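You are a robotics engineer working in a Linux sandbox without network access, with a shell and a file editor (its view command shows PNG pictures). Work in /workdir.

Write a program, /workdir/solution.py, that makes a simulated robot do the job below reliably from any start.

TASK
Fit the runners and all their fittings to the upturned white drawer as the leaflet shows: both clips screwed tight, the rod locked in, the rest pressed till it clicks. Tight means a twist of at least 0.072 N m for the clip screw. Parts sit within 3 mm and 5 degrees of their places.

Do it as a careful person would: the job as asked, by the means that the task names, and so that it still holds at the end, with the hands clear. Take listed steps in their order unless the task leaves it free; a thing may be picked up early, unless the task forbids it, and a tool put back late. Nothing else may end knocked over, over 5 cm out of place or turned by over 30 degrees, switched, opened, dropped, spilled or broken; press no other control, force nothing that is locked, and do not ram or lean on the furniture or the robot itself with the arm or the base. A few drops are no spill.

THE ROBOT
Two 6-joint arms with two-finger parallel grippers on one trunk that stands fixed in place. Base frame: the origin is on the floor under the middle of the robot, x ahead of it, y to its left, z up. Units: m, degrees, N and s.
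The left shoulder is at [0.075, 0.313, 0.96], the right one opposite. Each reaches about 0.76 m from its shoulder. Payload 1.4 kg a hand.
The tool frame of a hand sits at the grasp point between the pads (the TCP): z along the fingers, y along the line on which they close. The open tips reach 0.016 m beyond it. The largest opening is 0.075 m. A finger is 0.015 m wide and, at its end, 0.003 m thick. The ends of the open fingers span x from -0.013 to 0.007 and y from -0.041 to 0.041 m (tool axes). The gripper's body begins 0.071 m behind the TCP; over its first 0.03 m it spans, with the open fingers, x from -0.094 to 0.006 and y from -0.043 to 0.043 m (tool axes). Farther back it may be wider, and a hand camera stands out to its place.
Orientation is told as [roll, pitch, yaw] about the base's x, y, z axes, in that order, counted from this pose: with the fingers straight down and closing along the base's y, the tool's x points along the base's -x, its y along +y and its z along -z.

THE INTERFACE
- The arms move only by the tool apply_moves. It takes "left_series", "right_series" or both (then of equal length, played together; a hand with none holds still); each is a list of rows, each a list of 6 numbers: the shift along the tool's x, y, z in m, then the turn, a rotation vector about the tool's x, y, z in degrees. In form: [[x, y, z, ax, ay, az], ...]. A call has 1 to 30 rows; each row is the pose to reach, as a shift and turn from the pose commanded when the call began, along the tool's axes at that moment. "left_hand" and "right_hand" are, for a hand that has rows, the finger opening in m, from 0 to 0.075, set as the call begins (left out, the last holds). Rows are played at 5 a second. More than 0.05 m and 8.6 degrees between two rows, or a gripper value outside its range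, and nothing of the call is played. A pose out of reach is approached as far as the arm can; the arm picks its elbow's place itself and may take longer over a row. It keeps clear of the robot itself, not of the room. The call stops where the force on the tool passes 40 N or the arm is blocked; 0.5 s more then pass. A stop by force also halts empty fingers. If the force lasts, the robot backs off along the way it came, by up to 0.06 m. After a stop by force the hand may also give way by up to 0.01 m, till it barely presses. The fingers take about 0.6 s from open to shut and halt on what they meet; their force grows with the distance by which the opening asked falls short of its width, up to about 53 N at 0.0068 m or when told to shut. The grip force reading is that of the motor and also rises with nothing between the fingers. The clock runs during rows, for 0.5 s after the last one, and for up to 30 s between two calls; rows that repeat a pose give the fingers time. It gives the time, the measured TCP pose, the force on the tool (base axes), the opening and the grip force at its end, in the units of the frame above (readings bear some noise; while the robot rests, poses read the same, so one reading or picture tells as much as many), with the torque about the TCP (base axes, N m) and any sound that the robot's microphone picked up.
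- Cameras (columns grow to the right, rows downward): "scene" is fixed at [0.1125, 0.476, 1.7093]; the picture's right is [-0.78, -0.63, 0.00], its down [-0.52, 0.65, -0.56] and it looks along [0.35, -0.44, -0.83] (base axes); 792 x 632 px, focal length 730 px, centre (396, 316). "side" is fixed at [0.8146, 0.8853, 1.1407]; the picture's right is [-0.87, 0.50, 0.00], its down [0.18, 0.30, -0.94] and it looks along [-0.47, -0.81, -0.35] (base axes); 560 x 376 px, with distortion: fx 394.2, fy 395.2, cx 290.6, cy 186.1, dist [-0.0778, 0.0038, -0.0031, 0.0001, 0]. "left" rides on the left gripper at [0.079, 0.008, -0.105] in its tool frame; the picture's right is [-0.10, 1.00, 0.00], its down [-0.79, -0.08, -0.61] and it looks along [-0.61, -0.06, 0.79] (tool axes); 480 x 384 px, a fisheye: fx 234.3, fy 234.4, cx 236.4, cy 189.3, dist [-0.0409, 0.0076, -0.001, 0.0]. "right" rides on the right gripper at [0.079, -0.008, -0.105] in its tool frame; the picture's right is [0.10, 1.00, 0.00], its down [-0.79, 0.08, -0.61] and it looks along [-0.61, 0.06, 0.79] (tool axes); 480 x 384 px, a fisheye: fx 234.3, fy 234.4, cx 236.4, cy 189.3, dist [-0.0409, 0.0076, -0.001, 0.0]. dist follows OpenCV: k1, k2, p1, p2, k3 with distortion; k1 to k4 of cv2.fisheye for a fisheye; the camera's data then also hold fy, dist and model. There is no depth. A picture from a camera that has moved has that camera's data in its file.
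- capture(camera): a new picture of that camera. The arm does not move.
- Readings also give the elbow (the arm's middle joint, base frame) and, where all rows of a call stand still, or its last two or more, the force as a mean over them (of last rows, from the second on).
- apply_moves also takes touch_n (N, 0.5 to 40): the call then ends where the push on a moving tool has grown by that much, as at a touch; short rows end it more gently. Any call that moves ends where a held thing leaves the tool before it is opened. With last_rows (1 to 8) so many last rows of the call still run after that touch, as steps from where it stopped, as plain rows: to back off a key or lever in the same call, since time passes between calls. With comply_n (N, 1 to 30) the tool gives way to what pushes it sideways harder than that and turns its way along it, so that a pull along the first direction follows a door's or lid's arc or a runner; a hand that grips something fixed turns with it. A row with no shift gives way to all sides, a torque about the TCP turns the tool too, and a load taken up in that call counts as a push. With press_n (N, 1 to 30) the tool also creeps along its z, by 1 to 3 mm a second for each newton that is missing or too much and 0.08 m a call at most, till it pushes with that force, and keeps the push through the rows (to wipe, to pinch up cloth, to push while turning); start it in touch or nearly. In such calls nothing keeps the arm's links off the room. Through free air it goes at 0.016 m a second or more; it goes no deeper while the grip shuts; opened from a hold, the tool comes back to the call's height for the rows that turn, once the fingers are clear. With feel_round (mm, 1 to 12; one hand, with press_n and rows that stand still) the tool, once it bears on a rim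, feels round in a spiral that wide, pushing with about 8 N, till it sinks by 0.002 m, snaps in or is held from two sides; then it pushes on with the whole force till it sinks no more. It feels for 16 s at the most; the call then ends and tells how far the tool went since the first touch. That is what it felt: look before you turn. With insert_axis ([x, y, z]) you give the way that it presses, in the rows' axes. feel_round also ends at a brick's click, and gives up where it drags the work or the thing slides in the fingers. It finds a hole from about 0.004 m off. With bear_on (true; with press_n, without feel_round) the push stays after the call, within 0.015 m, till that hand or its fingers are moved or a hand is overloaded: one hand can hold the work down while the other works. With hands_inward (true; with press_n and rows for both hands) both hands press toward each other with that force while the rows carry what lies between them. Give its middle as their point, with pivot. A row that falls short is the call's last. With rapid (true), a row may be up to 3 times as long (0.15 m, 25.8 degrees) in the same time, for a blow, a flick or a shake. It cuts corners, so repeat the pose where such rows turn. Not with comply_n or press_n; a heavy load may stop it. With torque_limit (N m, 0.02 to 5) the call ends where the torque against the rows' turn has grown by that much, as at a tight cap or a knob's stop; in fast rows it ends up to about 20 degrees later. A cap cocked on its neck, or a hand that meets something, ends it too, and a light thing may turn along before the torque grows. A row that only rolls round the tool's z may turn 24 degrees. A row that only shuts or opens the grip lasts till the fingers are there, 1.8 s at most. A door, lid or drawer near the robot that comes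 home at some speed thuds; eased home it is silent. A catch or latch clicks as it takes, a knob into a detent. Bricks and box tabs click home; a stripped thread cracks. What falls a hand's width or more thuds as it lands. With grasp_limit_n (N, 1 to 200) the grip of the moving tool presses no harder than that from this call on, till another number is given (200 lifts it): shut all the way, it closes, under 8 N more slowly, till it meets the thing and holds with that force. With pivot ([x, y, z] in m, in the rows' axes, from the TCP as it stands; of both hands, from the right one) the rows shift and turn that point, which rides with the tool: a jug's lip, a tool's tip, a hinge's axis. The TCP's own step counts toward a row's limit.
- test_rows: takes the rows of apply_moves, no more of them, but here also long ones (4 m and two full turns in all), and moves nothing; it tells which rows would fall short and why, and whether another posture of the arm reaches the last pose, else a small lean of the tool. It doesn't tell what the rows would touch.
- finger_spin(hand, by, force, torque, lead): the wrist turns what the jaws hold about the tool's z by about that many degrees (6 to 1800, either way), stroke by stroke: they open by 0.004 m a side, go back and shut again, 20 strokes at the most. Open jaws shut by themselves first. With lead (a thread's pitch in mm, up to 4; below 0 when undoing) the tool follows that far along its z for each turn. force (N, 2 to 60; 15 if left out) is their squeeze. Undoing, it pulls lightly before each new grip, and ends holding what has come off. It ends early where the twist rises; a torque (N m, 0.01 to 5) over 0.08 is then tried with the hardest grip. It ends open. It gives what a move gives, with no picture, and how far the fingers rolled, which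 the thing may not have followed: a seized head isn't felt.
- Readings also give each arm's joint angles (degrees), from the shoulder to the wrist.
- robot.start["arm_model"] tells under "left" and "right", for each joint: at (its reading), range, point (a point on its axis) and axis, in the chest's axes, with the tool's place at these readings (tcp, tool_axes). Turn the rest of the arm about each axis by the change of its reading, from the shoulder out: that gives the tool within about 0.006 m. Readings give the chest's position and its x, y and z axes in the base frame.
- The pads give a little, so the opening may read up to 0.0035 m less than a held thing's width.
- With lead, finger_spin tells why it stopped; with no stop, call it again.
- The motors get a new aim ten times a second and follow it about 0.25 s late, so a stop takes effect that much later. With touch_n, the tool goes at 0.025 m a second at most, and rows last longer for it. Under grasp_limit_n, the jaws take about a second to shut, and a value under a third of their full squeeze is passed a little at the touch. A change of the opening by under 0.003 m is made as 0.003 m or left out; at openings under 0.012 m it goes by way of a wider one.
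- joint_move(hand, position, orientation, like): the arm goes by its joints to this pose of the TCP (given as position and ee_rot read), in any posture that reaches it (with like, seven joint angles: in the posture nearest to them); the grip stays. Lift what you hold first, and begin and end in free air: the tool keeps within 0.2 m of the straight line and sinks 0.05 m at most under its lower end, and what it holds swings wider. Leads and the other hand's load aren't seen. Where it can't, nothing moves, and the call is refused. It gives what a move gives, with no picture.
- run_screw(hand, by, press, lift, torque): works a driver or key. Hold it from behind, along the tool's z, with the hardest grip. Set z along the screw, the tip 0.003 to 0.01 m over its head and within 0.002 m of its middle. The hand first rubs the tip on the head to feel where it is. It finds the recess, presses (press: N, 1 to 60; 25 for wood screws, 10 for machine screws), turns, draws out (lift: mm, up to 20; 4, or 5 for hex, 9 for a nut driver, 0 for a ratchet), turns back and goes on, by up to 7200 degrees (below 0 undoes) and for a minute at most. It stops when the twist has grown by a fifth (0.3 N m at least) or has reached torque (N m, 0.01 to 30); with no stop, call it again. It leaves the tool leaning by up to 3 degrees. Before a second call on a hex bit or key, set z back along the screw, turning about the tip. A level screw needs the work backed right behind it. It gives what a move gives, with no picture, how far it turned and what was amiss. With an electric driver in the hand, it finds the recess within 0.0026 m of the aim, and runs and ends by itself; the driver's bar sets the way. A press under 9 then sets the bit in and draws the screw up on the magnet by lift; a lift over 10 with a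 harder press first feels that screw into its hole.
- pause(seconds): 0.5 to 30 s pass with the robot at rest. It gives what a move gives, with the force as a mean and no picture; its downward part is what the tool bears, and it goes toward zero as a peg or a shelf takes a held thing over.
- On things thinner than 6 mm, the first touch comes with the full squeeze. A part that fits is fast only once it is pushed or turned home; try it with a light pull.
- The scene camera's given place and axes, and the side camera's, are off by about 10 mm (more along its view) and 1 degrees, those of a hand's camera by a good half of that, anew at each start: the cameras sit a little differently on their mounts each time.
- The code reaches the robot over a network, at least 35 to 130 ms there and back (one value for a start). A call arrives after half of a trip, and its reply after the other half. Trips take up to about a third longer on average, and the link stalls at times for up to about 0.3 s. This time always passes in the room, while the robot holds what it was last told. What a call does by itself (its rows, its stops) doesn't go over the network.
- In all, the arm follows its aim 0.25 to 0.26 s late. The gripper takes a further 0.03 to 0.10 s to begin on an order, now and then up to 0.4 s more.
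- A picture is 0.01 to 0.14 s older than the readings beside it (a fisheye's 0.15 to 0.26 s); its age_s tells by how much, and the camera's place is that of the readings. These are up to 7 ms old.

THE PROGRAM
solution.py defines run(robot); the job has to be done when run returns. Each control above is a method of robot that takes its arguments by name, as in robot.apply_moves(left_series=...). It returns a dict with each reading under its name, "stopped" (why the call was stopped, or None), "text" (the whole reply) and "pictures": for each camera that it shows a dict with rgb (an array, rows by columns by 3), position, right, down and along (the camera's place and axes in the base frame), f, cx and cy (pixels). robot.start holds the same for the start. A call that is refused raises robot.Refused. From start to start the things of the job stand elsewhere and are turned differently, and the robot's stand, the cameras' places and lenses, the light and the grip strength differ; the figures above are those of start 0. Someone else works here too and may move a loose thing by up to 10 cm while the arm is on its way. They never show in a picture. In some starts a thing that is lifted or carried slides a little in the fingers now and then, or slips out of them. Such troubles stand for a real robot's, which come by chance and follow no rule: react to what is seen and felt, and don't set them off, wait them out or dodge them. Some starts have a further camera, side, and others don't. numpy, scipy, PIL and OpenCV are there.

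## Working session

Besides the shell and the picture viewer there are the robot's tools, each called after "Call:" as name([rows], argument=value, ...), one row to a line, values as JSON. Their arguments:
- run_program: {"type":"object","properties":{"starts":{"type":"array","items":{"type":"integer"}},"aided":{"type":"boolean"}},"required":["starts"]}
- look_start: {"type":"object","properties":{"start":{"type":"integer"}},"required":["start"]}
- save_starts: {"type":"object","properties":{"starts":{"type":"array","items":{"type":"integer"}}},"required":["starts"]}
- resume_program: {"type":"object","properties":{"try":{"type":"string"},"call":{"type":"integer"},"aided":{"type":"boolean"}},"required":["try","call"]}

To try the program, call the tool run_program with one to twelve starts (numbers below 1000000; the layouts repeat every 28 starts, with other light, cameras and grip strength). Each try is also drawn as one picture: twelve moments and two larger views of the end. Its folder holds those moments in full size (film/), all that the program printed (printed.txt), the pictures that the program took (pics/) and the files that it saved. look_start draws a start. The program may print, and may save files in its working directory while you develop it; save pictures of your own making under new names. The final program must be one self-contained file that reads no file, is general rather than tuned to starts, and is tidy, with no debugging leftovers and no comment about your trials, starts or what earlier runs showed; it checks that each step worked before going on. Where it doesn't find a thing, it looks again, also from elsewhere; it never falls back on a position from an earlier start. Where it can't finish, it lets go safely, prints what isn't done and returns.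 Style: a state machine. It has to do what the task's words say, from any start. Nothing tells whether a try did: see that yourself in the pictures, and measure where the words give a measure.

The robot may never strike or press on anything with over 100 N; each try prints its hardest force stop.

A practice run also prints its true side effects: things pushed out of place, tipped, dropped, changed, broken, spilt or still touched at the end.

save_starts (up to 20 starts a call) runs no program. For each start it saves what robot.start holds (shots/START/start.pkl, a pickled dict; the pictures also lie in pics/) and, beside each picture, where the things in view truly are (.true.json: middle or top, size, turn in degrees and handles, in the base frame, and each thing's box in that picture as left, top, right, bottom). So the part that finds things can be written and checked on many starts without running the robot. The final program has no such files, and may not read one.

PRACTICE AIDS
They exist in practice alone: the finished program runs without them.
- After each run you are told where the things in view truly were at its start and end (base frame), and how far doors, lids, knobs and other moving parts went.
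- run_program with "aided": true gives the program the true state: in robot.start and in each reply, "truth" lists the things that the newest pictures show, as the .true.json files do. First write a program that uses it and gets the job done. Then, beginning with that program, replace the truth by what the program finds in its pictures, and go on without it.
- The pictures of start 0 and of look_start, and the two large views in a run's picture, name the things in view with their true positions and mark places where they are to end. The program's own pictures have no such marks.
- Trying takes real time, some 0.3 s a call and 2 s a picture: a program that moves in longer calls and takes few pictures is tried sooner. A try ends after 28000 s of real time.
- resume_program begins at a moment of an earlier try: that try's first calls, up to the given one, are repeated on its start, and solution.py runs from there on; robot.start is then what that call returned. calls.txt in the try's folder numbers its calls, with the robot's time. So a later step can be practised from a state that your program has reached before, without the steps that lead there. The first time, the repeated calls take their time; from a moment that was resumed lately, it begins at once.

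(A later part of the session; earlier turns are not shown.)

```bash
cd /workdir && cat src/h_grasp.py
```

```text
# ---------------------------------------------------------------- ways to hold a part

GRIP_POINT = vec(1, 0, 7) * MM
TAKING_GAPS = ((7, 7, 0.0), (4.5, 4.5, 0.4), (2.7, 2.7, 1.3), (1.2, 6, 2.2), (6, 1.2, 2.2))
LEAVING_GAPS = ((3.5, 3.5, 0.0), (1.7, 1.7, 0.8))
TIGHTNESS = vec(np.inf, 4.0, 1.8, 0.7, 0.0)
REGRASP = 5.0
STAGES = [(-0.09, 0.3), (-0.11, 0.23), (-0.03, 0.23), (0.0, 0.31), (-0.03, 0.02), (0.07, 0.25), (-0.1, 0.34), (0.04, 0.03)]


def pad_lines():
    """Places on and round a pad in mm: x, z, how far the pad recedes there, and 1 on its rim, 2 inside, 0 beside it."""
    profile, rows = np.array(FINGER)[::-1], []
    for z in (12.7, 10.6, 8.6, 6.6, 4.5, 2, -1, -5, -11, -19, -30, -44, -60):
        near, far, recess = (np.interp(z, profile[:, 0], profile[:, k]) for k in (1, 2, 3))
        for x in np.linspace(far + 0.3, near - 0.3, 2 + int((near - far) / (2.6 if z > -3 else 9))):
            rows.append([x, z, recess, 0 if z > 11 else 1 + (-3 < z < 9 and far + 1.5 < x < near - 1.5)])
        rows += [[x, z, recess, 0] for x in (far - 2, near + 2)]
    return np.array(rows, np.float32)


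PAD = pad_lines()


def extents(solids, points, axis):
    """Where lines through the points, along an axis of the solids' frame, first enter and last leave them."""
    low, high = np.full(len(points), np.inf), np.full(len(points), -np.inf)
    for s in solids:
        across = np.delete(np.arange(3), axis)
        at = np.flatnonzero(((points >= s.V.min(0)) & (points <= s.V.max(0)))[:, across].all(1))
        slope = np.where(np.abs(s.N[:, axis]) < 1e-6, 1e-6, s.N[:, axis])
        t = -(points[at][:, across] @ s.N[:, across].T + s.D) / slope
        enter, leave = t[:, slope < 0].max(1), t[:, slope > 0].min(1)
        at, enter, leave = at[enter < leave], enter[enter < leave], leave[enter < leave]
        low[at], high[at] = np.minimum(low[at], enter), np.maximum(high[at], leave)
    return low, high


class Grips:
    """Tool poses in a part's frame that hold it, with the width held, the width to pass over and a cost."""

    def __init__(self, R, p, width, span, cost, attitude):
        self.R, self.p, self.width, self.span, self.cost, self.attitude = R, p, width, span, cost, attitude

    def __len__(self):
        return len(self.p)

    @staticmethod
    def single(held, width):
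        G = inv(held)
        return Grips(G[None, :3, :3], G[None, :3, 3], vec(width), vec(width), vec(0), np.zeros(1, int))

    @staticmethod
    def of(part):
        solids = [s for s in part.shape.solids if not s.flat]
        main = np.vstack([s.V for s in solids[:3 if part.kind.name == 'bearing' else 1]])
        low, high = np.maximum(main.min(0), -0.078), np.minimum(main.max(0), 0.078)
        if part.kind.name == 'damper':
            solids = solids[:-1]
        elif part.kind.name == 'screw':
            low[2] = -0.006
        steps = [np.linspace(a + MM, b - MM, 7 if b - a > 0.012 else 5) for a, b in zip(low, high)]
        along = None if part.axis is None else int(part.axis.argmax())
        found = []
        for axis in range(3) if along is None else (1, along):
            u, v = np.delete(np.arange(3), axis)
            spots = np.array([a * np.eye(3)[u] + b * np.eye(3)[v] for a in steps[u] for b in steps[v]])
            for sign in (1, -1)[:1 if axis == 1 and len(part.twins) > 1 else 2]:
                for swing in range(0, 1 if axis == along else 360, 10):
                    y = sign * np.eye(3)[axis]
                    z = turn(y, swing) @ np.eye(3)[u]
                    found.append(Grips._tried(part, solids, np.c_[np.cross(y, z), y, z], spots, axis, len(found)))
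        return Grips(*map(np.concatenate, zip(*found)))

    @staticmethod
    def _tried(part, solids, R, spots, axis, attitude):
        p = spots - R @ GRIP_POINT
        lines = p[:, None] + (PAD[:, :2] * MM) @ R[:, ::2].T
        low, high = (e.reshape(len(p), -1) for e in extents(solids, lines.reshape(-1, 3), axis))
        low, high, on, inner = low + PAD[:, 2] * MM, high - PAD[:, 2] * MM, PAD[:, 3] > 0, PAD[:, 3] > 1
        bottom, top = np.minimum(low[:, on].min(1), 1), np.maximum(high[:, on].max(1), -1)
        both = (low < bottom[:, None] + 0.4 * MM) & (high > top[:, None] - 0.4 * MM)
        middle, count = (top + bottom) / 2, (both & inner).sum(1)
        span = 2 * np.maximum(high.max(1) - middle, middle - low.min(1))
        p[:, axis] += middle
        palm = (part.shape.points[::4] - p[:, None]) @ R
        clear = ~((palm[..., 2] < -0.06) & (palm[..., 0] > -0.1) & (palm[..., 0] < 0.11)).any(1)
        keep = np.flatnonzero((count > 1) & (span < WIDEST - 0.004) & (top - bottom > 0.003) & clear)
        touch = both[keep] & on
        centre = touch @ PAD[:, :2] / touch.sum(1, keepdims=True)
        spread = np.sqrt((touch * ((PAD[:, :2] - centre[:, None]) ** 2).sum(2)).sum(1) / touch.sum(1))
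        depth = TIP / MM - np.where(touch, PAD[:, 1], 99).min(1)
        lever = np.linalg.norm(np.delete(spots[keep] - part.weight, axis, 1), axis=1) / (0.6 * part.shape.radius + 0.004)
        cost = 2.5 / spread + 8 / depth ** 2 + 1.5 * (np.abs(centre[:, 0] - 1) / 6) ** 3 + 0.6 * lever ** 2 - 0.7
        return np.repeat(R[None], len(keep), 0), p[keep], (top - bottom)[keep], span[keep], cost, np.full(len(keep), attitude)


def rate(arm, space, R, p, width, span, gaps, rise=0.0):
    """The cost of standing at each tool pose with the fingers round a part, and the number of the best gaps."""
    cost, choice = np.full(len(p), np.inf), np.zeros(len(p), int)
    at = np.flatnonzero(R[:, 2, 2] < -0.3)
    if len(at):
        q, room = arm.calibration.joints_many(R[at], p[at])
        at, q, room = at[room > 2], q[room > 2], room[room > 2]
    if len(at) and rise:
        room = np.minimum(room, arm.calibration.joints_many(R[at], p[at] + rise * EZ)[1])
        at, q, room = at[room > 2], q[room > 2], room[room > 2]
    if not len(at):
        return cost, choice
    shut = space.clearance(arm.hand, R[at], p[at], q, width[at])
    for k, (a, b, price) in enumerate(gaps):
        i = np.flatnonzero((cost[at] > price + TIGHTNESS[shut]) & (span[at] + (a + b) * MM < WIDEST))
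        if len(i):
            j = at[i]
            level = space.clearance(arm.hand, R[j], p[j] + R[j, :, 1] * (a - b) * MM / 2, q[i], span[j] + (a + b) * MM)
            total = price + TIGHTNESS[np.minimum(level, shut[i])]
            choice[j[total < cost[j]]] = k
            cost[j] = np.minimum(cost[j], total)
    cost[at] += np.maximum(6 / room - 0.4, 0) + 1.5 * R[at, 2, 1] ** 2
    return cost, choice


def placed(grips, R, p):
    """The grips' tool poses for a part at each of these poses, and the number of the grip in each."""
    return (R[:, None] @ grips.R).reshape(-1, 3, 3), (grips.p @ R.transpose(0, 2, 1) + p[:, None]).reshape(-1, 3), \
        np.tile(np.arange(len(grips)), len(R))


def turned(R, p, turns, pivots):
    return turns @ R, pivots + (turns @ (p - pivots)[..., None])[..., 0]


def approach(T):
    """The way up from a grip that keeps the pads sliding along the part."""
    return unit(EZ - T[2, 1] * T[:3, 1])


class Plan:
    """Chooses grips that bring a part home, by way of laying it down and taking it anew where one grip won't do."""

    def __init__(self, arm, part, space):
        if part.grips is None:
            part.grips = Grips.of(part)
        self.arm, self.part, self.space, self.grips = arm, part, space, part.grips
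        self.onward = self.at_seat(self.grips).min(0)
        self.stages = self.values = None

    def at_seat(self, grips):
        """The cost of bringing the part home with each grip, for each of its turns that look the same."""
        part = self.part
        at = part.seat[:3, 3] + part.kind.stands * EZ
        R, p, g = placed(grips, part.seat[:3, :3] @ part.twins, np.tile(at, (len(part.twins), 1)))
        cost = rate(self.arm, self.space, R, p, grips.width[g], grips.span[g], LEAVING_GAPS, part.kind.depth + 0.006)[0]
        overhang = np.linalg.norm((R @ (WRIST - GRIP_POINT))[:, :2], axis=1)
        aside = np.linalg.norm((grips.p + grips.R @ GRIP_POINT - part.pegs)[g, :2], axis=1) / (0.012 + 0.1 * part.shape.radius)
        return (cost + 3 * (1 + R[:, 2, 2]) + 5 * overhang + 0.6 * np.minimum(aside, 1.5) ** 2).reshape(len(part.twins), -1)

    def _stances(self, grips, down, margin, tilted):
        """Tool poses for the part lying on the plane z = 0, or held a little short of that; their costs, grips and turns."""
        part = self.part
        turns = facing(down) @ part.twins
        R, p, g = placed(grips, turns, -turns @ part.weight)
        twin = np.repeat(np.arange(len(turns)), len(grips))
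        keep = (R[:, 2, 2] < -0.15) & (np.abs(R[:, 2, 1]) < (0.9 if part.axis is None or len(grips) == 1 else 0.3))
        R, p, g, twin = R[keep], p[keep], g[keep], twin[keep]
        lean = np.cross(R[:, :, 2], -EZ) + 1e-9
        lean = lean / np.linalg.norm(lean, axis=1, keepdims=True) * math.radians(tilted * min(16, max(margin - 7, 0)))
        lean = Rotation.from_rotvec(lean).as_matrix() if len(R) else R
        R, p = turned(R, p, lean, 0 * p)
        p[:, 2] += 0.0015 * tilted - ((lean @ turns[twin])[:, 2] @ (part.hull - part.weight).T).min(1)
        sides = SKIN[:, 3] * R[:, 2, 1:2] * (grips.span[g, None] / 2 + 0.003)
        heights = (R[:, 2] @ SKIN[:, :3].T * MM + p[:, 2:] + sides) / MM
        level = sum((heights > np.take(HEADROOM, k + SKIN[:, 4].astype(int))).all(1) for k in range(4))
        keep = level > 0
        return R[keep], p[keep], TIGHTNESS[level[keep]] + 1.2 * tilted, g[keep], twin[keep]

    def _on_stages(self, grips, rest, gaps, tilted):
        """For each stage of this rest and each grip: the cost of standing there, and the tool poses that were judged."""
        stages = [s for s in self.stages if s[0] == rest]
        R, p, flat, g, twin = self._stances(grips, *self.part.rests[rest], tilted)
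        costs = np.full((len(stages), len(grips)), np.inf)
        if not len(p) or not stages:
            return costs, []
        order = np.argsort(flat + 0.3 * grips.cost[g])
        _, first, member = np.unique((twin * 1000 + grips.attitude[g])[order], return_index=True, return_inverse=True)
        first, member = order[first], member[np.argsort(order)]
        frames = np.array([s[1] for s in stages])
        Rs, ps, _ = placed(Grips(R[first], p[first], *[None] * 4), frames[:, :3, :3], frames[:, :3, 3])
        each = np.tile(g[first], len(stages))
        cost = rate(self.arm, self.space, Rs, ps, grips.width[each], grips.span[each], gaps, 0.02)[0].reshape(len(stages), -1)
        cost = cost[:, member] + flat - np.minimum(flat[first][member], cost[:, member])
        np.minimum.at(costs, (np.arange(len(stages))[:, None], g), cost)
        return costs, [frame @ pose(R[i], p[i]) for frame, i in zip(frames, cost.argmin(1))]

    def _find_stages(self):
        """Flat free places where the part can lie: the rest, a frame on the ground and the part's pose."""
        part, space, self.stages, places = self.part, self.space, [], 0
        for x, y in STAGES:
            at, before = vec(x, y * self.arm.side, 0), len(self.stages)
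            at[2] = (BOARD_TOP if y > 0.15 else FLOOR_TOP) * MM
            if places == 4 or y < 0.15 and list(PAINTS)[main_paint(part)] in ('ivory', 'steel', 'grey'):
                continue
            for rest, (down, margin) in enumerate(part.rests):
                for yaw in range(0, 360 * (margin > 9), 30):
                    frame, R = pose(turn(EZ, yaw), at), facing(down)
                    T = frame @ pose(R, -R @ part.weight - EZ * (R[2] @ (part.hull - part.weight).T).min())
                    points = apply(T, part.shape.points[::5])
                    if np.abs(space.height(points, 5) - HEADROOM[5] * MM - at[2]).max() < 0.002:
                        self.stages.append((rest, frame, T))
            places += len(self.stages) > before
        self.stages.sort(key=lambda s: s[0])

    def widen(self):
        """Works out what it costs to get home from each stage, and with each grip by way of a stage."""
        if self.stages is not None:
            return
        self._find_stages()
        self.values = np.zeros(0)
        if not self.stages:
            return
        rests = range(len(self.part.rests))
        take = np.vstack([self._on_stages(self.grips, rest, TAKING_GAPS[1:2], 0)[0] for rest in rests]) + self.grips.cost
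        lay = np.min([np.vstack([self._on_stages(self.grips, rest, LEAVING_GAPS[:1], tilted)[0] for rest in rests])
                      for tilted in (0, 1)], 0)
        risk = np.array([REGRASP + 25 / self.part.rests[s[0]][1] for s in self.stages])
        for _ in range(4):
            self.values = (take + self.onward).min(1) + risk
            self.onward = np.minimum(self.onward, (lay + self.values[:, None]).min(0))

    def _taking(self, skewed, failed):
        part, grips = self.part, self.grips
        twins = part.twins
        R, p, g = placed(grips, part.T[:3, :3] @ twins, np.tile(part.T[:3, 3], (len(twins), 1)))
        twin, extra, span = np.repeat(np.arange(len(twins)), len(grips)), np.zeros(len(g)), grips.span[g]
        keep = np.flatnonzero((R[:, 2, 2] < (0.1 if skewed else -0.3)) & np.isfinite(self.onward[g]))
        R, p, g, twin, extra, span = (a[keep] for a in (R, p, g, twin, extra, span))
        if skewed and len(g):
            most = min(0.52, 0.016 / part.shape.radius)
            skews = np.array([s * most * vec(math.cos(a), 0, math.sin(a))
                              for s, n in ((0.5, 6), (1, 10)) for a in np.arange(n) * 2 * math.pi / n])
            keep = np.argsort(grips.cost[g] + np.random.default_rng(len(failed)).uniform(0, 3, len(g)))[:6000]
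            size, pivots = np.linalg.norm(skews, axis=1), p[keep] + R[keep] @ GRIP_POINT
            R = (R[keep, None] @ Rotation.from_rotvec(skews).as_matrix()).reshape(-1, 3, 3)
            p = np.repeat(pivots, len(skews), 0) - R @ GRIP_POINT
            span = (span[keep, None] * np.cos(size) + 0.022 * np.sin(size)).ravel()
            g, twin = np.repeat(g[keep], len(skews)), np.repeat(twin[keep], len(skews))
            extra = np.tile(1 + 3 * (size / most) ** 2, len(keep))
        if not len(g):
            return None
        cost, choice = rate(self.arm, self.space, R, p, grips.width[g], span, TAKING_GAPS, 0.02)
        cost += grips.cost[g] + self.onward[g] + extra + 1.0 * (1 + R[:, 2, 2])
        for T in failed:
            cost += 4 * np.exp((np.sum(R * T[:3, :3], (1, 2)) - 3) / 0.15)
        for i in np.argsort(cost)[:60]:
            if not np.isfinite(cost[i]):
                break
            a, b, _ = TAKING_GAPS[choice[i]]
            take = Take(pose(R[i], p[i] + R[i, :, 1] * (a - b) * MM / 2), span[i] + (a + b) * MM, grips.width[g[i]],
                        inv(pose(grips.R[g[i]], grips.p[g[i]])), part.T @ pose(twins[twin[i]]), cost[i], skewed)
            if self.open_above(take.tool, take.opening):
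                return take
        return None

    def open_above(self, T, opening):
        p = T[:3, 3] + np.outer((0.004, 0.01, 0.018, 0.026), approach(T))
        R = np.repeat(T[None, :3, :3], len(p), 0)
        q, room = self.arm.calibration.joints_many(R, p)
        return room.min() > 0.5 and self.space.clearance(self.arm.hand, R, p, q, opening, 1).all()

    def take(self, failed=()):
        """The best way to take the part from where it lies, or None; failed lists tool poses that didn't work."""
        best = self._taking(False, failed)
        if best is None or best.cost > REGRASP + 3:
            self.widen()
            best = self._taking(False, failed)
        if best is None or best.cost > 2 * REGRASP + 3:
            best = min(filter(None, (best, self._taking(True, failed))), key=lambda take: take.cost, default=None)
        return best

    def leave(self, held, width, home=True):
        """Where the held part is to go: its pose, and whether that is its seat. None if there is no place for it."""
        grip, part = Grips.single(held, width), self.part
        direct = self.at_seat(grip)[:, 0] + (0 if home else np.inf)
        options = [(direct.min() - 2, part.seat @ pose(part.twins[direct.argmin()]), True)]
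        if direct.min() > REGRASP + 3:
            self.widen()
            for rest in range(len(part.rests)):
                values = np.minimum(self.values[[s[0] == rest for s in self.stages]], 40)
                for tilted in (0, 0.5, 1):
                    costs, tools = self._on_stages(grip, rest, LEAVING_GAPS, tilted)
                    options += [(cost + value, tool @ held, False) for cost, value, tool in zip(costs[:, 0], values, tools)]
        best = min(options, key=lambda option: option[0])
        return best[1:] if np.isfinite(best[0]) else None


class Take:
    """A planned grip: the tool's pose and opening, the width held, the part's pose in the hand and where it lies."""

    def __init__(self, tool, opening, width, held, lying, cost, skewed):
        self.tool, self.opening, self.width, self.held = tool, opening, width, held
        self.lying, self.cost, self.skewed = lying, cost, skewed
```

```bash
cd /workdir && head -290 src/j_job.py
```

```text
# ---------------------------------------------------------------- the job

STEPS = (('clip',), ('screw',), ('lever', 'wheel'), ('runner',), ('damper', 'buffer'), ('bearing',), ('rod',), ('lock',))
SURVEY = ((-0.15, 0.38), (0.06, 0.44), (0.19, 0.33), (0.195, 0.13), (-0.185, 0.19))
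WIDER_SURVEY = ((-0.06, 0.06), (0.06, 0.08), (-0.02, 0.2), (-0.08, 0.52), (0.13, 0.52), (0.24, 0.22), (0.22, 0.0), (-0.17, 0.03))
ENTRIES = {'clip': vec(5, 0, 0) * MM, 'runner': vec(4, -4, 0) * MM}
PUSHES = {'clip': (10,), 'runner': (14, 20, 25, 27), 'rod': (8,)}
MOST_TRIES, MOST_PECKS = 10, 12
TIGHT = 0.072


class Trouble(Exception):
    """A move didn't go as planned."""


def must(done):
    if not done:
        raise Trouble


def raised(T, height, way=EZ):
    return shifted(T, height * way)


class Job:
    """The state machine. Each state is a method that returns the next one, or None when there is no more to do."""

    def __init__(self, robot, scene, board):
        self.robot, self.scene, self.ground = robot, scene, ground_heights()
        self.arms = {hand: Arm(robot, hand, board) for hand in SIGN}
        self.arm = self.arms['left']
        self.order = [p for i, kinds in enumerate(STEPS) for hand in ('left', 'right', 'right', 'left')[2 * (i % 2):][:2]
                      for kind in kinds for p in scene.parts if (p.kind.name, p.hand) == (kind, hand)]
        self.part = self.plan = self.held = self.target = None
        self.width, self.sure, self.pecked, self.barren = 0.0, False, False, []

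    # ------------------------------------------------------------ moving and looking

    def space(self, without=None):
        return Space(self.ground, self.scene.landmarks(without) + self.scene.surroundings(without)[1:])

    def load(self):
        return None if self.held is None else self.part.body(self.held)

    def use(self, hand):
        if self.arm.hand != hand:
            self.go(self.arm.rest, WIDEST)
            self.arm = self.arms[hand]

    def go(self, goal, opening=None, space=None):
        arm, load = self.arm, self.load()
        arm.opening = arm.opening if opening is None else max(opening, arm.opening)
        points = None if load is None else apply(load.T, load.shape.points[::3])
        stops, fault = route(arm, space or self.space(), goal, points)
        note('go', len(stops), fault)
        must(arm.glide(stops, opening))

    def hover(self, T, opening=None, lowest=0.012):
        """Goes to a free place above the tool pose T; gives the poses that lead down from there."""
        arm, load, way, space = self.arm, self.load(), approach(T), self.space()
        heights = lowest + np.arange(6) * 0.007
        p = T[:3, 3] + np.outer(heights, way)
        R = np.repeat(T[None, :3, :3], len(p), 0)
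        q, room = arm.calibration.joints_many(R, p)
        levels = space.clearance(arm.hand, R, p, q, arm.width if opening is None else opening, TRAVEL + 1)
        if load is not None:
            levels = np.minimum(levels, space.levels(apply(load.T, load.shape.points[::3]) @ R[0].T + p[:, None], 0, TRAVEL + 1))
        height = heights[np.argmax(levels - 0.01 * np.arange(len(p)) + 9 * np.minimum(room - 0.3, 0))]
        self.go(arm.joints_for(raised(T, height, way)), opening, space)
        return np.r_[height, np.linspace(height, 0, 2 + int(height / 0.007))[:-1]]

    def look(self):
        part = self.part if self.part is not None and self.part.state != 'slot' else None
        expected = self.arm.pose()
        view = look(self.arm, self.scene, part, self.load())
        note_view(self, view, expected)
        return view

    def look_at(self, point, distance, others=()):
        q = viewpoint(self.arm, self.space(), point, distance, [v.T[:3, 3] for v in others])
        if q is None:
            return []
        self.go(q, WIDEST)
        return [self.look()]

    def rise(self, height, opening=None):
        """Draws the hand straight up, shaking it so that it doesn't drag."""
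        T = self.arm.pose()
        way = EZ if self.held is not None else approach(T)
        heights = np.r_[0.002, 0.005, np.linspace(0.009, height, 1 + int(height / 0.009))]
        poses = [raised(T, h, way) for h in heights]
        must(self.arm.settle(poses[-1], poses[:-1], 1, opening))

    def reach(self, T, by=(), close=0.0009):
        """Settles at T until the hand is that close to it; gives the distance that is left."""
        must(self.arm.settle(T, by))
        for _ in range(2):
            if norm(self.arm.miss(T) * vec(1, 1, 0.6)) > close:
                must(self.arm.settle(T))
        note('reach', self.arm.miss(T) * 1e3)
        return norm(self.arm.miss(T))

    def refit(self, view, T, prior):
        """The score, cover and pose with which the part in hand or at rest fits a view near the pose T."""
        part, scene = self.part, self.scene
        body = part.body(T)
        fit = Fit([view], [body], scene.landmarks(part) + scene.surroundings(part), body.centre(), prior, None, (5, 3.5, 2.5, 1.5), 300)
        return fit.score * (fit.count > 8), fit.M @ T

    def shows(self, view, T):
        """Whether the part's colour shows where it would at the pose T; None if the view can't tell."""
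        body = self.part.body(T)
        drawn, shown = Patch(view, self.scene, self.part, body.centre(), body.shape.radius).cover(body)
        note('cover', drawn, shown)
        return None if drawn < 40 else bool(shown > 0.4 * drawn)

    def lose(self, place):
        self.part.state, self.part.hint, self.held = 'lost', place, None
        return self.choose

    # ------------------------------------------------------------ finding the parts

    def survey(self):
        for hand in ('right', 'left'):
            self.use(hand)
            self.arm.find_mount(self.robot.start['pictures'][hand])
            must(self.arm.glide([self.arm.rest]))
            views = [self.look()] + self.tour(SURVEY)
            for part in self.scene.parts:
                if part.hand == hand:
                    drawn, shown = sum(Patch(v, self.scene, part, part.body().centre(), part.shape.radius).cover(part.body()) for v in views)
                    part.state = 'lost' if shown < 0.25 * drawn else 'slot'
            note('missing', [p.name for p in self.scene.parts if p.state == 'lost'])
            self.identify(views, [p for p in self.scene.parts if p.hand == hand])
        return self.choose

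    def tour(self, places):
        points = [vec(x, y * self.arm.side, 0) for x, y in places]
        space = self.space()
        return [v for point in points for v in self.look_at(point + (space.height(point) + 0.008) * EZ, 0.23)]

    def identify(self, views, parts):
        """Takes a closer look at whatever the views show that could be one of these parts, while any is lost."""
        spots = [(spot, k) for k, view in enumerate(views) for spot in spots_in(view, self.scene)]
        backing = [len({j for other, j in spots if other.family == spot.family and norm(other.place - spot.place) < 0.018})
                   for spot, _ in spots]
        spots = list(zip([spot for spot, _ in spots], backing))
        for _ in range(3 + 2 * sum(p.state == 'lost' for p in parts)):
            ranked = [(spot.unlike(p) - 2.0 * min(n, 3), spot) for spot, n in spots for p in parts if p.state == 'lost'
                      if all(norm(spot.place - place) > 0.012 for place in self.barren)]
            unlike, spot = min(ranked, key=lambda r: r[0], default=(math.inf, None))
            if unlike > 5:
                return
            found = self.inspect(spot.place, [p for p in parts if p.state == 'lost' and spot.unlike(p) < 14])
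            note('spot', spot.place * 1e3, round(unlike, 1), found and found.name)
            points = spot.place[None] if found is None else apply(found.T, found.shape.points)
            spots = [(s, n) for s, n in spots if s.family != spot.family or np.linalg.norm(points - s.place, axis=1).min() > 0.012]

    def inspect(self, place, parts, views=()):
        """Looks at a place from several sides until it is clear which of the parts lies there, and how; gives that part."""
        views, best = list(views), None
        for count in range(2, 5):
            while len(views) < count:
                more = self.look_at(place, 0.15, views)
                if not more:
                    break
                views += more
            if not views:
                return None
            space = self.space()
            sightings = sorted((Sighting(p, views, self.scene, space, place) for p in parts), key=lambda s: -s.score)
            best = sightings[0]
            lead = min([best.lead] + [best.score - s.score for s in sightings[1:]])
            note('sighting', [(s.part.name, round(s.score, 2)) for s in sightings], round(lead, 2), best.T is not None and told_off(self, best.part, best.T))
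            if best.score < 0.25 or best.score < 0.4 and count > 2 or best.score > 0.6 and lead > 0.05 or len(views) < count:
                break
            place = best.part.body(best.T).centre()
        if best.score < 0.45:
            return None
        best.part.T, best.part.state, best.part.hint = best.T, 'loose', None
        return best.part

    def find(self):
        part, hint = self.part, self.part.hint
        other = 'right' if part.hand == 'left' else 'left'
        part.tries += 1
        if hint is not None:
            self.use(part.hand if hint[1] * part.side > -0.15 else other)
            if not self.inspect(hint, [part]):
                self.identify(self.look_at(hint, 0.26), [part])
        for hand, places in ((part.hand, SURVEY), (part.hand, WIDER_SURVEY), (other, SURVEY + WIDER_SURVEY)):
            if part.state == 'lost':
                self.use(hand)
                views = self.tour(places)
                drawn, shown = sum(Patch(v, self.scene, part, part.slot[:3, 3], 2 * part.shape.radius).cover(part.body(part.slot)) for v in views)
                if drawn > 100 and shown > 0.55 * drawn and not part.failed:
                    part.T, part.state = part.slot, 'slot'
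                self.identify(views, [p for p in self.scene.parts if p.hand == part.hand])
        part.hint = None
        part.tries += 3 * (part.state == 'lost')
        return self.choose

    # ------------------------------------------------------------ taking and carrying

    def choose(self):
        self.part = part = next((p for p in self.order if p.state != 'home'), None)
        if part is None:
            return self.review
        note_part(self)
        if part.tries > MOST_TRIES:
            return None
        if part.state == 'lost':
            return self.find
        self.use(part.hand)
        return self.tighten if part.state == 'set' and part.kind.name == 'screw' else self.take

    def take(self):
        part, arm = self.part, self.arm
        part.tries += 1
        self.plan = Plan(arm, part, self.space(part))
        take = self.plan.take(part.failed)
        note_take(self, take)
        if take is None:
            return self.lose(part.body().centre())
        top = apply(part.T, part.hull)[:, 2].max() - apply(take.tool, TIP * EZ)[2]
        heights = self.hover(take.tool, take.opening, min(max(top, 0.006), 0.022) + 0.007)
        view = self.look()
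        if part.state == 'loose' or part.kind.name == 'rod':
            prior = stiffness((0.0015, 0.0015, 0.0012), (1.5, 1.5, 4)) if part.state == 'loose' else stiffness((0.01, 0.0004, 0.0004), 0.3)
        else:
            prior = stiffness(0.0004, 0.7)
        score, T = self.refit(view, part.T, prior)
        shown = self.shows(view, T)
        note('hover', round(score, 2), shown, off(T, part.T), told_off(self, part, T))
        if shown is False or score < (0.2 if shown else 0.3) or part.apart(T, part.T) > 0.006:
            return self.lose(part.body().centre())
        M, part.T = T @ inv(part.T), T
        tool, way = M @ take.tool, approach(take.tool)
        if self.reach(tool, [raised(tool, h, way) for h in heights]) > 0.003:
            part.failed.append(take.tool)
            self.rise(heights[0])
            return self.lose(part.body().centre()) if part.state == 'loose' else self.choose
        must(arm.hold(5, 0.0, grasp_limit_n=200))
        note('shut', arm.width, take.width, arm.squeeze)
        if arm.width < 0.003:
            part.failed.append(take.tool)
            must(arm.hold(3, take.opening))
            self.rise(heights[0])
            return self.lose(part.body().centre())
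        fitting = -0.0042 < arm.width - take.width < 0.001
        self.sure, self.width = part.state != 'loose' and fitting, max(arm.width + MM, take.width * fitting)
        seated, part.state, self.held = part.state == 'set', 'held', take.held
        view = self.look()
        self.held = self.squared(inv(view.tool) @ M @ take.lying, take.held)
        self.sure = self.see_held(view, 2.0 if take.skewed else 1.0, True) or self.sure
        part.failed += [] if self.sure else [take.tool]
        if seated:
            self.target, self.pecked = part.nearest(part.seat, view.tool @ self.held), False
            return self.press
        self.rise(0.012 + (0.012 if part.kind.name in ('screw', 'rod') else 0.004))
        return self.carry

    @staticmethod
    def squared(held, planned):
        """The part's pose in the hand once the pads have turned and pushed it to lie flat between them."""
        axis, middle = planned[1, :3], apply(inv(planned), GRIP_POINT)
        swing = np.cross(held[:3, :3] @ axis, EY)
        held = nudge(np.r_[0, 0, 0, unit(swing) * math.asin(min(norm(swing), 1))], apply(held, middle)) @ held
        return shifted(held, -apply(held, middle)[1] * EY)

    def see_held(self, view, doubt=1.0, resting=False):
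        """Corrects the part's pose in the hand from a view; tells whether the view showed it convincingly."""
        part, tool = self.part, view.tool
        fixed, R, pivot = self.scene.landmarks(part) + self.scene.surroundings(part), tool[:3, :3], apply(tool, GRIP_POINT)
        body = part.body(tool @ self.held)
        prior = stiffness(vec(0.7 * doubt, 0.25, 0.7 * doubt) * MM, (0.6, 1.5 * doubt, 0.6), R)
        prior[2, 2] += resting * (0.35 * doubt * MM) ** -2
        best = Fit([view], [body], fixed, pivot, prior, None, (4, 2.5, 1.5), 300)
        first = best.score
        if best.score < 0.5:
            prior = stiffness((0.003, 0.0003, 0.003), (0.8, 20, 0.8), R)
            for swing in (0, -15, 15, -35, 35):
                turned_by = nudge(np.r_[0, 0, 0, R[:, 1] * math.radians(swing)], pivot)
                for start in best_swings(view, [body.moved(turned_by)], fixed, 12, keep=1 + (swing == 0)):
                    shift = (apply(start, pivot) - pivot) @ R * vec(1, 0, 1) @ R.T
                    fit = Fit([view], [body], fixed, pivot, prior, shifted(turned_by, shift), (5, 3.5, 2.5, 1.5), 300)
                    if fit.score > max(best.score, first + 0.12, 0.42) and fit.count > 15:
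                        best = fit
```

```bash
cd /workdir && tail -n +291 src/j_job.py; cat src/x_dev.py src/x_run.py src/x_mode.py src/x_all.py tools/dev.py build.sh
```

```text
        note('held', round(first, 2), round(best.score, 2), best.count, off(inv(tool) @ best.M @ body.T, self.held), told_off(self, part, best.M @ body.T))
        if best.score > 0.25 and best.count > 8:
            self.held = inv(tool) @ best.M @ body.T
        return best.score > 0.33 and best.count > 8

    def holding(self):
        must(self.arm.width > 0.003)

    def carry(self):
        self.holding()
        place = self.plan.leave(self.held, self.width, self.sure)
        note_leave(self, place)
        if place is None:
            self.target = raised(self.arm.pose() @ self.held, -0.01)
            return self.lay
        self.target = place[0]
        return self.insert if place[1] else self.lay

    def lay(self):
        """Lays the held part down, to take it anew."""
        part, arm, space = self.part, self.arm, self.space()
        tool = self.target @ inv(self.held)
        heights = self.hover(tool)
        self.holding()
        self.see_held(self.look())
        corners = apply(tool @ self.held, part.hull)
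        tips = skin_at(tool[None, :3, :3], tool[None, :3, 3], self.width + 0.007)[0]
        drop = min((corners[:, 2] - space.height(corners)).min(), (tips[:, 2] - space.height(tips)).min() - 0.0005)
        tool = raised(tool, -drop)
        must(arm.settle(tool, [raised(tool, h) for h in heights], 4))
        place = part.body(arm.pose() @ self.held).centre()
        self.release()
        note('laid', place * 1e3, told(self, part, place))
        self.lose(place)
        self.inspect(place, [part], [self.look()])
        return self.choose

    def release(self):
        arm, T, space = self.arm, self.arm.pose(), self.space(self.part)
        gaps = self.width + 2 * vec(6, 3.5, 1.7) * MM
        levels = space.clearance(arm.hand, *stack([raised(T, MM)] * 3), np.tile(arm.q, (3, 1)), np.minimum(gaps, WIDEST), 2)
        opening, self.held = gaps[np.argmax(levels + vec(0, 0.1, 0.2) * (levels == 0))], None
        self.part.state = 'lost'
        must(arm.hold(3, opening))
        self.rise(0.028)

    # ------------------------------------------------------------ fitting

    def at(self, height, aside=0.0):
        """The tool's pose for the held part this high over its seat."""
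        return shifted(self.target, height * EZ + aside) @ inv(self.held)

    def offset(self):
        """Where the held part's pegs are, from where they are to be."""
        return apply(self.arm.pose() @ self.held, self.part.pegs) - apply(self.target, self.part.pegs)

    def push(self, steps, aside=0.0, rest=1):
        """Pushes the held part straight down, shaking; each step is a height and a force."""
        arm, point = self.arm, apply(self.target, self.part.pegs) + aside
        path = [arm.pushing(self.at(height, aside), -force * EZ, point) for height, force in steps]
        return arm.play(arm.shaken(path, 1.2, 1.1) + path[-1:] * rest)

    def insert(self):
        """Dabs the pegs on their holes, looking after each miss, until they sink in."""
        part, arm, depth = self.part, self.arm, self.part.kind.depth
        entry = ENTRIES.get(part.kind.name, 0 * EZ) * vec(1, part.side, 1)
        heights = self.hover(self.at(depth + 0.0025, entry), lowest=0.006)
        self.holding()
        view = self.look()
        self.see_held(view)
        along = unit((apply(self.target, part.pegs) - view.T[:3, 3]) * vec(1, 1, 0) + 1e-6)
        holes = np.array([[x, y, 0] for x in np.arange(-4, 4.1, 0.25) for y in np.arange(-4, 4.1, 0.25)]) * MM
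        belief = np.exp(-0.5 * ((holes @ along / 0.0012) ** 2 + (holes @ np.cross(EZ, along) / 0.0007) ** 2)) + 0.002
        way, aside = [self.at(depth + 0.0025 + h, entry * min(h / 0.004, 1)) for h in heights], 0 * EZ
        for peck in range(MOST_PECKS):
            self.reach(self.at(depth + 0.0025, aside), way, 0.0011)
            if peck == 0 and len(heights) > 4:
                self.see_held(self.look())
            must(self.push([(depth + h * MM, f) for h, f in ((1, 0), (0, 0.5), (-1, 1.5), (-1, 2.5), (-2, 2.5))], aside))
            if depth - 0.003 < self.offset()[2] < depth - 0.001:
                must(self.push([(depth - 0.002, 4), (depth - 0.003, 4.5), (depth - 0.003, 4.5)], aside))
            self.holding()
            note('peck', aside * 1e3, off(arm.pose() @ self.held, self.target), told(self, part, self.target[:3, 3]))
            if self.offset()[2] < depth - 0.0024:
                self.pecked = True
                return self.press
            view = self.look()
            touching = abs(self.offset()[2] - depth) < 0.0024
            if touching:
                ray = unit(apply(view.tool, GRIP_POINT) - view.T[:3, 3])
                slide = (depth - self.offset()[2]) * ray * ray[2] / (ray[2] ** 2 + 0.15)
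                self.held = inv(view.tool) @ shifted(view.tool @ self.held, 0.7 * slide)
            self.see_held(view, 1.0)
            if touching:
                belief *= 1 - 0.8 * np.exp(-0.5 * ((holes - self.offset())[:, :2] ** 2).sum(1) / 0.00055 ** 2)
            aside = holes[cv2.GaussianBlur(belief.reshape(33, 33), (0, 0), 2).argmax()] * (peck > 0)
            way = []
        self.rise(0.02)
        self.sure = False
        return self.carry

    def press(self):
        """Pushes the part home in the grip, until it clicks."""
        part, arm, name = self.part, self.arm, self.part.kind.name
        arm.heard, force = [], 2.5
        if name == 'screw':
            must(self.push([(h, 2) for h in np.linspace(self.offset()[2], part.kind.stands, 6)] + [(part.kind.stands, 3)] * 2))
        for goal in PUSHES.get(name, (13, 18, 23, 27)) if name != 'screw' else ():
            height = np.clip(self.offset()[2], 0, part.kind.depth)
            done = self.push(zip(np.linspace(height, 0.5 * MM, 5), np.linspace(force, goal, 5)), rest=2)
            force = goal if done else 0.0
            note('push', goal, off(arm.pose() @ self.held, self.target), arm.force, arm.heard, told(self, part, self.target[:3, 3]))
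            if self.clicked() or not done:
                break
        height = self.offset()[2]
        if force > 3:
            self.push([(max(height, 0), f) for f in np.linspace(force, 4 if name == 'runner' else 1.5, 5)[1:]])
        self.holding()
        self.release()
        return self.check

    def clicked(self):
        sounds = [s for s in self.arm.heard if s in ('snap', 'click', 'pop')]
        return bool(sounds) and sounds[-1] != 'pop'

    def check(self):
        """Looks whether the part that was let go sits in its place."""
        part, name = self.part, self.part.kind.name
        expected = raised(self.target, part.kind.stands)
        view = self.look()
        score, T = self.refit(view, expected, stiffness((0.0007, 0.0007, 0.0015), 1.5))
        note('check', round(score, 2), off(T, expected), self.arm.heard, told(self, part, self.target[:3, 3]))
        if self.clicked():
            part.T, part.state = self.target, 'home'
        elif score < 0.25 or part.apart(T, expected) > 0.0035:
            return self.lose(part.body(expected).centre())
        elif name in ('clip', 'rod') or not self.pecked:
            part.T, part.state = self.target, 'home'
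        else:
            part.T, part.state = raised(expected, MM * (name != 'screw')), 'set'
        return self.choose

    def strokes(self, space):
        """Tool poses at the screw's head, from the start to the end of the longest turn that the hand can make."""
        arm, best = self.arm, []
        for lean in (12, 6, 18, 0):
            R = np.array([turn(EZ, yaw) @ turn(EY, -lean) @ DOWN for yaw in range(220, -221, -10)])
            p = self.part.seat[:3, 3] + 0.0012 * EZ + math.sin(math.radians(lean)) * 0.003 * EZ - R @ vec(0.002 + lean / 12e3, 0, TIP)
            q, room = arm.calibration.joints_many(R, p)
            free = (room > 3) & (space.clearance(arm.hand, R, p + 0.001 * EZ, q, 0.016, 2) > 1)
            runs = [run[free[run]] for run in np.split(np.arange(len(R)), np.flatnonzero(~free))]
            run = max(runs, key=len)
            run = run[max(len(run) - 21, 0) // 2:][:21]
            if len(run) > len(best) + 2:
                best = [pose(R[i], p[i]) for i in run]
        return best

    def tighten(self):
        """Turns the screw in by its head, stroke by stroke, until it twice resists with more than the twist asked."""
        part, arm = self.part, self.arm
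        part.tries += 1
        head, poses = part.seat[:3, 3], self.strokes(self.space(part))
        note('strokes', len(poses), poses and between(poses[0][:3, 2], -EZ))
        must(len(poses) > 3)
        heights = self.hover(poses[0], 0.018, 0.014)
        self.look()
        squeeze, twists, firm, turned_by = 20, [], 0, 0
        way = [raised(poses[0], h) for h in heights]
        for stroke in range(4200 // (10 * len(poses))):
            self.reach(poses[0], way, 0.0013)
            if stroke % 6 == 0:
                self.look()
                self.reach(poses[0], (), 0.0013)
            must(arm.hold(5, 0.0, grasp_limit_n=squeeze))
            if 0.006 < arm.width < 0.0105:
                path = [arm.pushing(T, -1.0 * EZ, head) for T in poses]
                must(arm.play(path + path[-1:], rapid=True))
                twist = arm.reply[arm.hand + '_moment'][2]
                excess = twist - np.median(twists[:7]) if len(twists) > 2 else 0.0
                twists.append(twist)
                turned_by += 10 * len(poses) - 10
                firm += excess > TIGHT + 0.025
                if turned_by > 1800 and 0.035 < excess <= TIGHT + 0.025 or turned_by > 2800:
                    squeeze = min(squeeze + 6, 45)
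                note('stroke', turned_by, twist, round(excess, 2), arm.width, arm.squeeze, arm.miss(poses[-1]) * 1e3, told(self, part, head))
            else:
                note('no grip', arm.width)
                self.look()
            must(arm.hold(2, 0.018))
            if firm == 2:
                break
            back = [arm.joints_for(raised(T, 0.009 if turned_by < 1200 else 0.006)) for T in poses[::-2] + poses[:1]]
            must(arm.play(back[:1] + back, rapid=True))
            way = [raised(poses[0], h) for h in (0.006, 0.003)]
        self.rise(0.025)
        if firm == 2:
            part.T, part.state = part.seat, 'home'
            return self.choose
        self.target, self.pecked = part.seat, True
        return self.check

    # ------------------------------------------------------------ ending

    def review(self):
        return None

    def recover(self):
        """Gets clear after a move was stopped, and goes on with the part if it is still in the hand."""
        part, arm = self.part, self.arm
        if part is not None:
            part.tries += 1
        place = apply(arm.pose(), GRIP_POINT)
        arm.hold(3)
        if self.held is not None and arm.width > 0.003:
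            self.rise(0.025)
            return self.carry if part.tries <= MOST_TRIES else self.lay
        if self.held is not None or part is not None and part.state == 'lost':
            self.lose(place * vec(1, 1, 0) + (self.space().height(place) + 0.006) * EZ)
        self.rise(0.03, min(arm.width + 0.008, WIDEST))
        return self.survey if part is None else self.choose

    def leave(self):
        self.go(self.arm.rest, None if self.held is not None else WIDEST)


def run(robot):
    scene = Scene()
    board = find_board(robot.start['pictures'], scene)
    if board is None:
        print('Nothing is done: the board with the drawer was not found.')
        return
    job = Job(robot, scene, board)
    state, troubles = job.survey, 0
    while state is not None and troubles < 40:
        try:
            state = state()
        except (Trouble, robot.Refused):
            state, troubles = job.recover, troubles + 1
    job.leave()
    left = [part.name for part in job.order if part.state != 'home']
    print('Not fitted: ' + ', '.join(left) if left else 'All parts are fitted.')

import pickle,os,time,traceback
np.set_printoptions(precision=2,suppress=True,linewidth=200)
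LOG=open('log.txt','w',buffering=1)
def log(*a): print(*a,file=LOG)
NAMES={'clip':'locking clip','screw':'clip screw','wheel':'height wheel','lever':'release lever','runner':'runner','damper':'soft close damper','buffer':'end buffer','bearing':'rod bearing','rod':'pinion rod','lock':'rod lock'}
def true_board(robot):
    t=[t for t in robot.start['truth'] if t['name']=='right runner'][0]['centre']
    return pose(None,(t[0],t[1]+0.212,0.72))
class Spy:
    def __init__(s,robot): s.r=robot;s.start=robot.start;s.Refused=robot.Refused;s.n=0;s.pics=0;s.real={};s.t0=time.time();s.truth=robot.start.get('truth');s.t=0
    def __getattr__(s,name):
        def call(**k):
            t0=time.time();r=getattr(s.r,name)(**k);s.real[name]=s.real.get(name,0)+time.time()-t0;s.n+=1;s.t=r.get('t',s.t)
            if r.get('truth'): s.truth=r['truth']
            extra={a:b for a,b in r.items() if a not in('text','pictures','truth','t','taken','stops so far','head pan, tilt') and not a.startswith(('left_','right_','chest')) and 'joints allow' not in a and b}
            if extra: log(f'   #{s.n} t={s.t:.0f}',name,extra)
            return r
        return call
def told(robot,board,part,near):
    L=[t for t in robot.truth if NAMES[part.kind.name] in t['name']]
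    if not L: return None
    t=min(L,key=lambda t:norm(t['centre']-board[:3,3]-near))
    return ((t['centre']-board[:3,3])*1e3).round(0),t['yaw'],t['tilt'],((np.array(t['foot_top_z'])-.72)*1e3).round(0)
def off(A,B): return np.r_[(A-B)[:3,3]*1e3,np.degrees(log3(A[:3,:3]@B[:3,:3].T))]
def stamp(robot): return f"sim {robot.t:.0f} calls {robot.n} real {time.time()-robot.t0:.0f} cpu {time.process_time():.0f} "+' '.join(f'{k} {v:.0f}' for k,v in robot.real.items())
def keep(view,**more):
    return dict(rgb=view.rgb.astype(np.uint8),T=view.T.copy(),focal=view.focal,middle=view.middle,dist=view.dist,model=view.model,own=[b.T for b in view.own],score=getattr(view,'score',0),**more)
START=int(os.getcwd().split('start')[1]) if 'start' in os.getcwd() else 0

def fmt(a):
    if isinstance(a,(float,np.floating)): return f'{a:.4g}'
    if isinstance(a,np.ndarray): return '['+' '.join(f'{x:.1f}' for x in a.ravel())+']'
    if isinstance(a,(tuple,list)): return '('+' '.join(map(fmt,a))+')'
    return str(a)
SPY=None
def note(*a): log(f'{SPY.t:5.0f} '+' '.join(map(fmt,a)))
def truth_of(job,part,near):
    if not SPY.truth or BOARD is None: return None
    L=[t for t in SPY.truth if NAMES[part.kind.name] in t['name']]
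    if not L: return None
    t=min(L,key=lambda t:norm(t['centre']-BOARD-near))
    return t if norm(t['centre']-BOARD-near)<0.12 else None
def told(job,part,near):
    t=truth_of(job,part,near)
    return '' if t is None else 'TRUE'+fmt(((t['centre']-BOARD)*1e3,t['yaw'],t['tilt']))
def told_off(job,part,T):
    c=part.body(T).centre();t=truth_of(job,part,c)
    return f'tilt {between(T[:3,2],EZ):.0f}'+('' if t is None else f"/{t['tilt']} ERR"+fmt((c+BOARD-t['centre'])*1e3))
VIEWS=open('views.pk','wb')
def note_view(job,view,expected):
    SPY.pics+=1
    d=keep(view,hand=job.arm.hand,n=SPY.pics,call=SPY.n,tool=view.tool,held=job.held,part=job.part and job.part.name,parts=[(p.state,p.T) for p in job.scene.parts],q=job.arm.q,mount=job.arm.mount);del d['rgb']
    pickle.dump(d,VIEWS);VIEWS.flush();note(f'  view {SPY.pics} #{SPY.n}',round(view.score,2),off(view.tool,expected))
def att(T): return f"lean{between(T[:3,2],-EZ):.0f}{'c' if T[2,0]<-0.05 else 'f'} cz{T[2,1]:.1f}"
def note_part(job): note('==',job.part.name,job.part.state,job.part.tries,f'#{SPY.n}',job.part.body().centre()*1e3,f'tilt {between(job.part.T[:3,2],EZ):.0f}')
def note_take(job,t):
    if t is None: return note('take NONE')
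    G=inv(t.held);note(f'take {t.cost:.1f} w{t.width*1e3:.0f} o{t.opening*1e3:.0f}',att(t.tool),'tip',apply(G,(0,0,TIP))*1e3,'c',G[:3,1],'SKEW'*t.skewed)
def note_leave(job,L): note('leave',L and (L[1],att(L[0]@inv(job.held)),L[0][:3,3]*1e3,f'tilt {between(L[0][:3,2],EZ):.0f}'))
def run(robot):
    global SPY,BOARD
    SPY=robot=Spy(robot);BOARD=true_board(robot)[:3,3] if robot.start.get('truth') else None
    scene=Scene();board=find_board(robot.start['pictures'],scene);note('board',board[:3,3]*1e3)
    job=Job(robot,scene,board);DEV(job);state,troubles=job.survey,0;skipped=[]
    while troubles<25:
        if state is None:
            if job.part is None or job.held is not None: break
            skipped.append(job.part);note('GIVE UP',job.part.name)
            job.order=[p for p in job.order if p is not job.part and not(p.kind.host==job.part.kind.name and job.part.hand in(p.hand,'left' if p.kind.name=='rod' else ''))];state=job.choose
        if robot.t>LIMIT and job.held is None: note('TIME');break
        try: state=state()
        except Exception as e:
            note('TROUBLE',state.__name__,repr(e)[:100],traceback.format_exc()[-700:] if not isinstance(e,Trouble) else [f.name for f in traceback.extract_tb(e.__traceback__)][1:-1]);state=job.recover;troubles+=1+4*(not isinstance(e,Trouble))
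    job.leave();note('END',stamp(robot))
    print('left:',[p.name for p in skipped+job.order if p.state!='home'],'troubles',troubles,stamp(robot)[:40])
LIMIT=700
def DEV(job):
    hand='left' if START//28%2==0 else 'right'
    job.order=[p for p in job.order if p.hand==hand and p.kind.name not in('rod',)]
    if START in(83,55): job.order=[p for p in job.order if p.kind.name not in('screw',)]
    if START==83: job.order=[p for p in job.order if p.kind.name not in('clip','wheel','lever')]
LIMIT=9000
def DEV(job): pass
import sys,json,glob,pickle,os,time
def load(*names):
    src=''.join(open(f'/workdir/src/{n}.py').read() for n in names)
    open('/tmp/_all.py','w').write(src)
    g=sys._getframe(1).f_globals
    exec(compile(src,'/tmp/_all.py','exec'),g)
import cv2,numpy as np
np.set_printoptions(precision=4,suppress=True,linewidth=160)
def pic(f):
    p=json.load(open(f[:-4]+'.json')); p['rgb']=cv2.imread(f)[:,:,::-1].copy(); return p
def draw(view,sets,sc=2,agree=None,crop=None,gamma=0.7):
    im=(np.clip(view.rgb/np.percentile(view.rgb,99),0,1)**gamma*255).astype(np.uint8)[:,:,::-1]
    x0,y0=0,0
    if crop is not None:
        x0,y0,S=int(crop[0]-crop[2]//2),int(crop[1]-crop[2]//2),crop[2]
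        im=cv2.copyMakeBorder(im,400,400,400,400,0)[y0+400:y0+400+S,x0+400:x0+400+S]
    im=cv2.resize(im,None,fx=sc,fy=sc,interpolation=cv2.INTER_CUBIC)
    for k,px in enumerate(sets):
        for i,p in enumerate(px):
            a=1 if agree is None else agree[k][i]
            q=((p-[x0,y0]+0.5)*sc-0.5)*16
            if abs(q).max()<1e6: cv2.circle(im,(int(q[0]),int(q[1])),12,(0,255,0) if a>0.4 else (255,0,255),-1,cv2.LINE_AA,4)
    return im
def grid(ims,cols,out='/workdir/v/a.png'):
    h=max(i.shape[0] for i in ims);w=max(i.shape[1] for i in ims)
    M=np.zeros(((len(ims)+cols-1)//cols*h,cols*w,3),np.uint8)
    for k,i in enumerate(ims): M[k//cols*h:k//cols*h+i.shape[0],k%cols*w:k%cols*w+i.shape[1]]=i
    cv2.imwrite(out,M)
def truth(s):
    return json.load(open(f'/workdir/shots/{s}/pics/000_scene.true.json'))['things']
def centre(s):
    t={x['name']:x['centre'] for x in truth(s%28)}
    r=t['right runner']
    return np.array([r[0],r[1]+0.212,0.72])
def views_of(folder):
    """Views saved by a survey, rebuilt."""
    g=sys._getframe(1).f_globals;out=[];G={h:g['Gripper'](h) for h in('left','right')}
    for d in pickle.load(open(folder+'/views.pkl','rb')):
        v=g['View'](dict(rgb=d['rgb'],f=d['focal'][0],fy=d['focal'][1],cx=d['middle'][0],cy=d['middle'][1],dist=d['dist'],model=d['model'],right=[1,0,0],down=[0,1,0],along=[0,0,1],position=[0,0,0]))
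        v.T=d['T'];v.own=[g['Body'](b.shape,T) for b,T in zip(G[d['hand']].bodies(0.07),d['own'])];v.tag=d['tag'];v.hand=d['hand'];v.score=d['score'];v.placed=v.score>0.42;out.append(v)
    return out
def logged(folder):
    f=open(folder+'/views.pk','rb');L=[]
    while True:
        try: L.append(pickle.load(f))
        except EOFError: return L
def view_of(folder,n,L=None):
    """Logged view number n of a run, rebuilt; also its record."""
    g=sys._getframe(1).f_globals;L=L or logged(folder);d=L[n-1]
    files=sorted((f for f in glob.glob(folder+'/pics/*.png') if not os.path.basename(f).startswith('000') and f.endswith(('left.png','right.png'))),key=lambda f:int(os.path.basename(f).split('_')[0]))
    v=g['View'](pic(files[n-1]));v.T=d['T'];v.tool=d['tool'];v.own=[g['Body'](b.shape,T) for b,T in zip(g['Gripper'](d['hand']).bodies(0.07),d['own'])];v.score=d['score']
    return v,d
def scene_of(scene,d):
    for p,(s,T) in zip(scene.parts,d['parts']): p.state,p.T=s,T
    return scene
def outline(view,bodies,fixed=()):
    g=sys._getframe(1).f_globals;e=g['Edges'](view,bodies,list(fixed));return view.project(e.P)
#!/bin/sh
# usage: build.sh module...   (core modules are always included)
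cd /workdir/src && cat a_base.py b_shapes.py c_vision.py d_models.py e_arm.py f_scene.py g_space.py $(for m in "$@"; do echo $m.py; done) > ../solution.py && python -m py_compile ../solution.py
```

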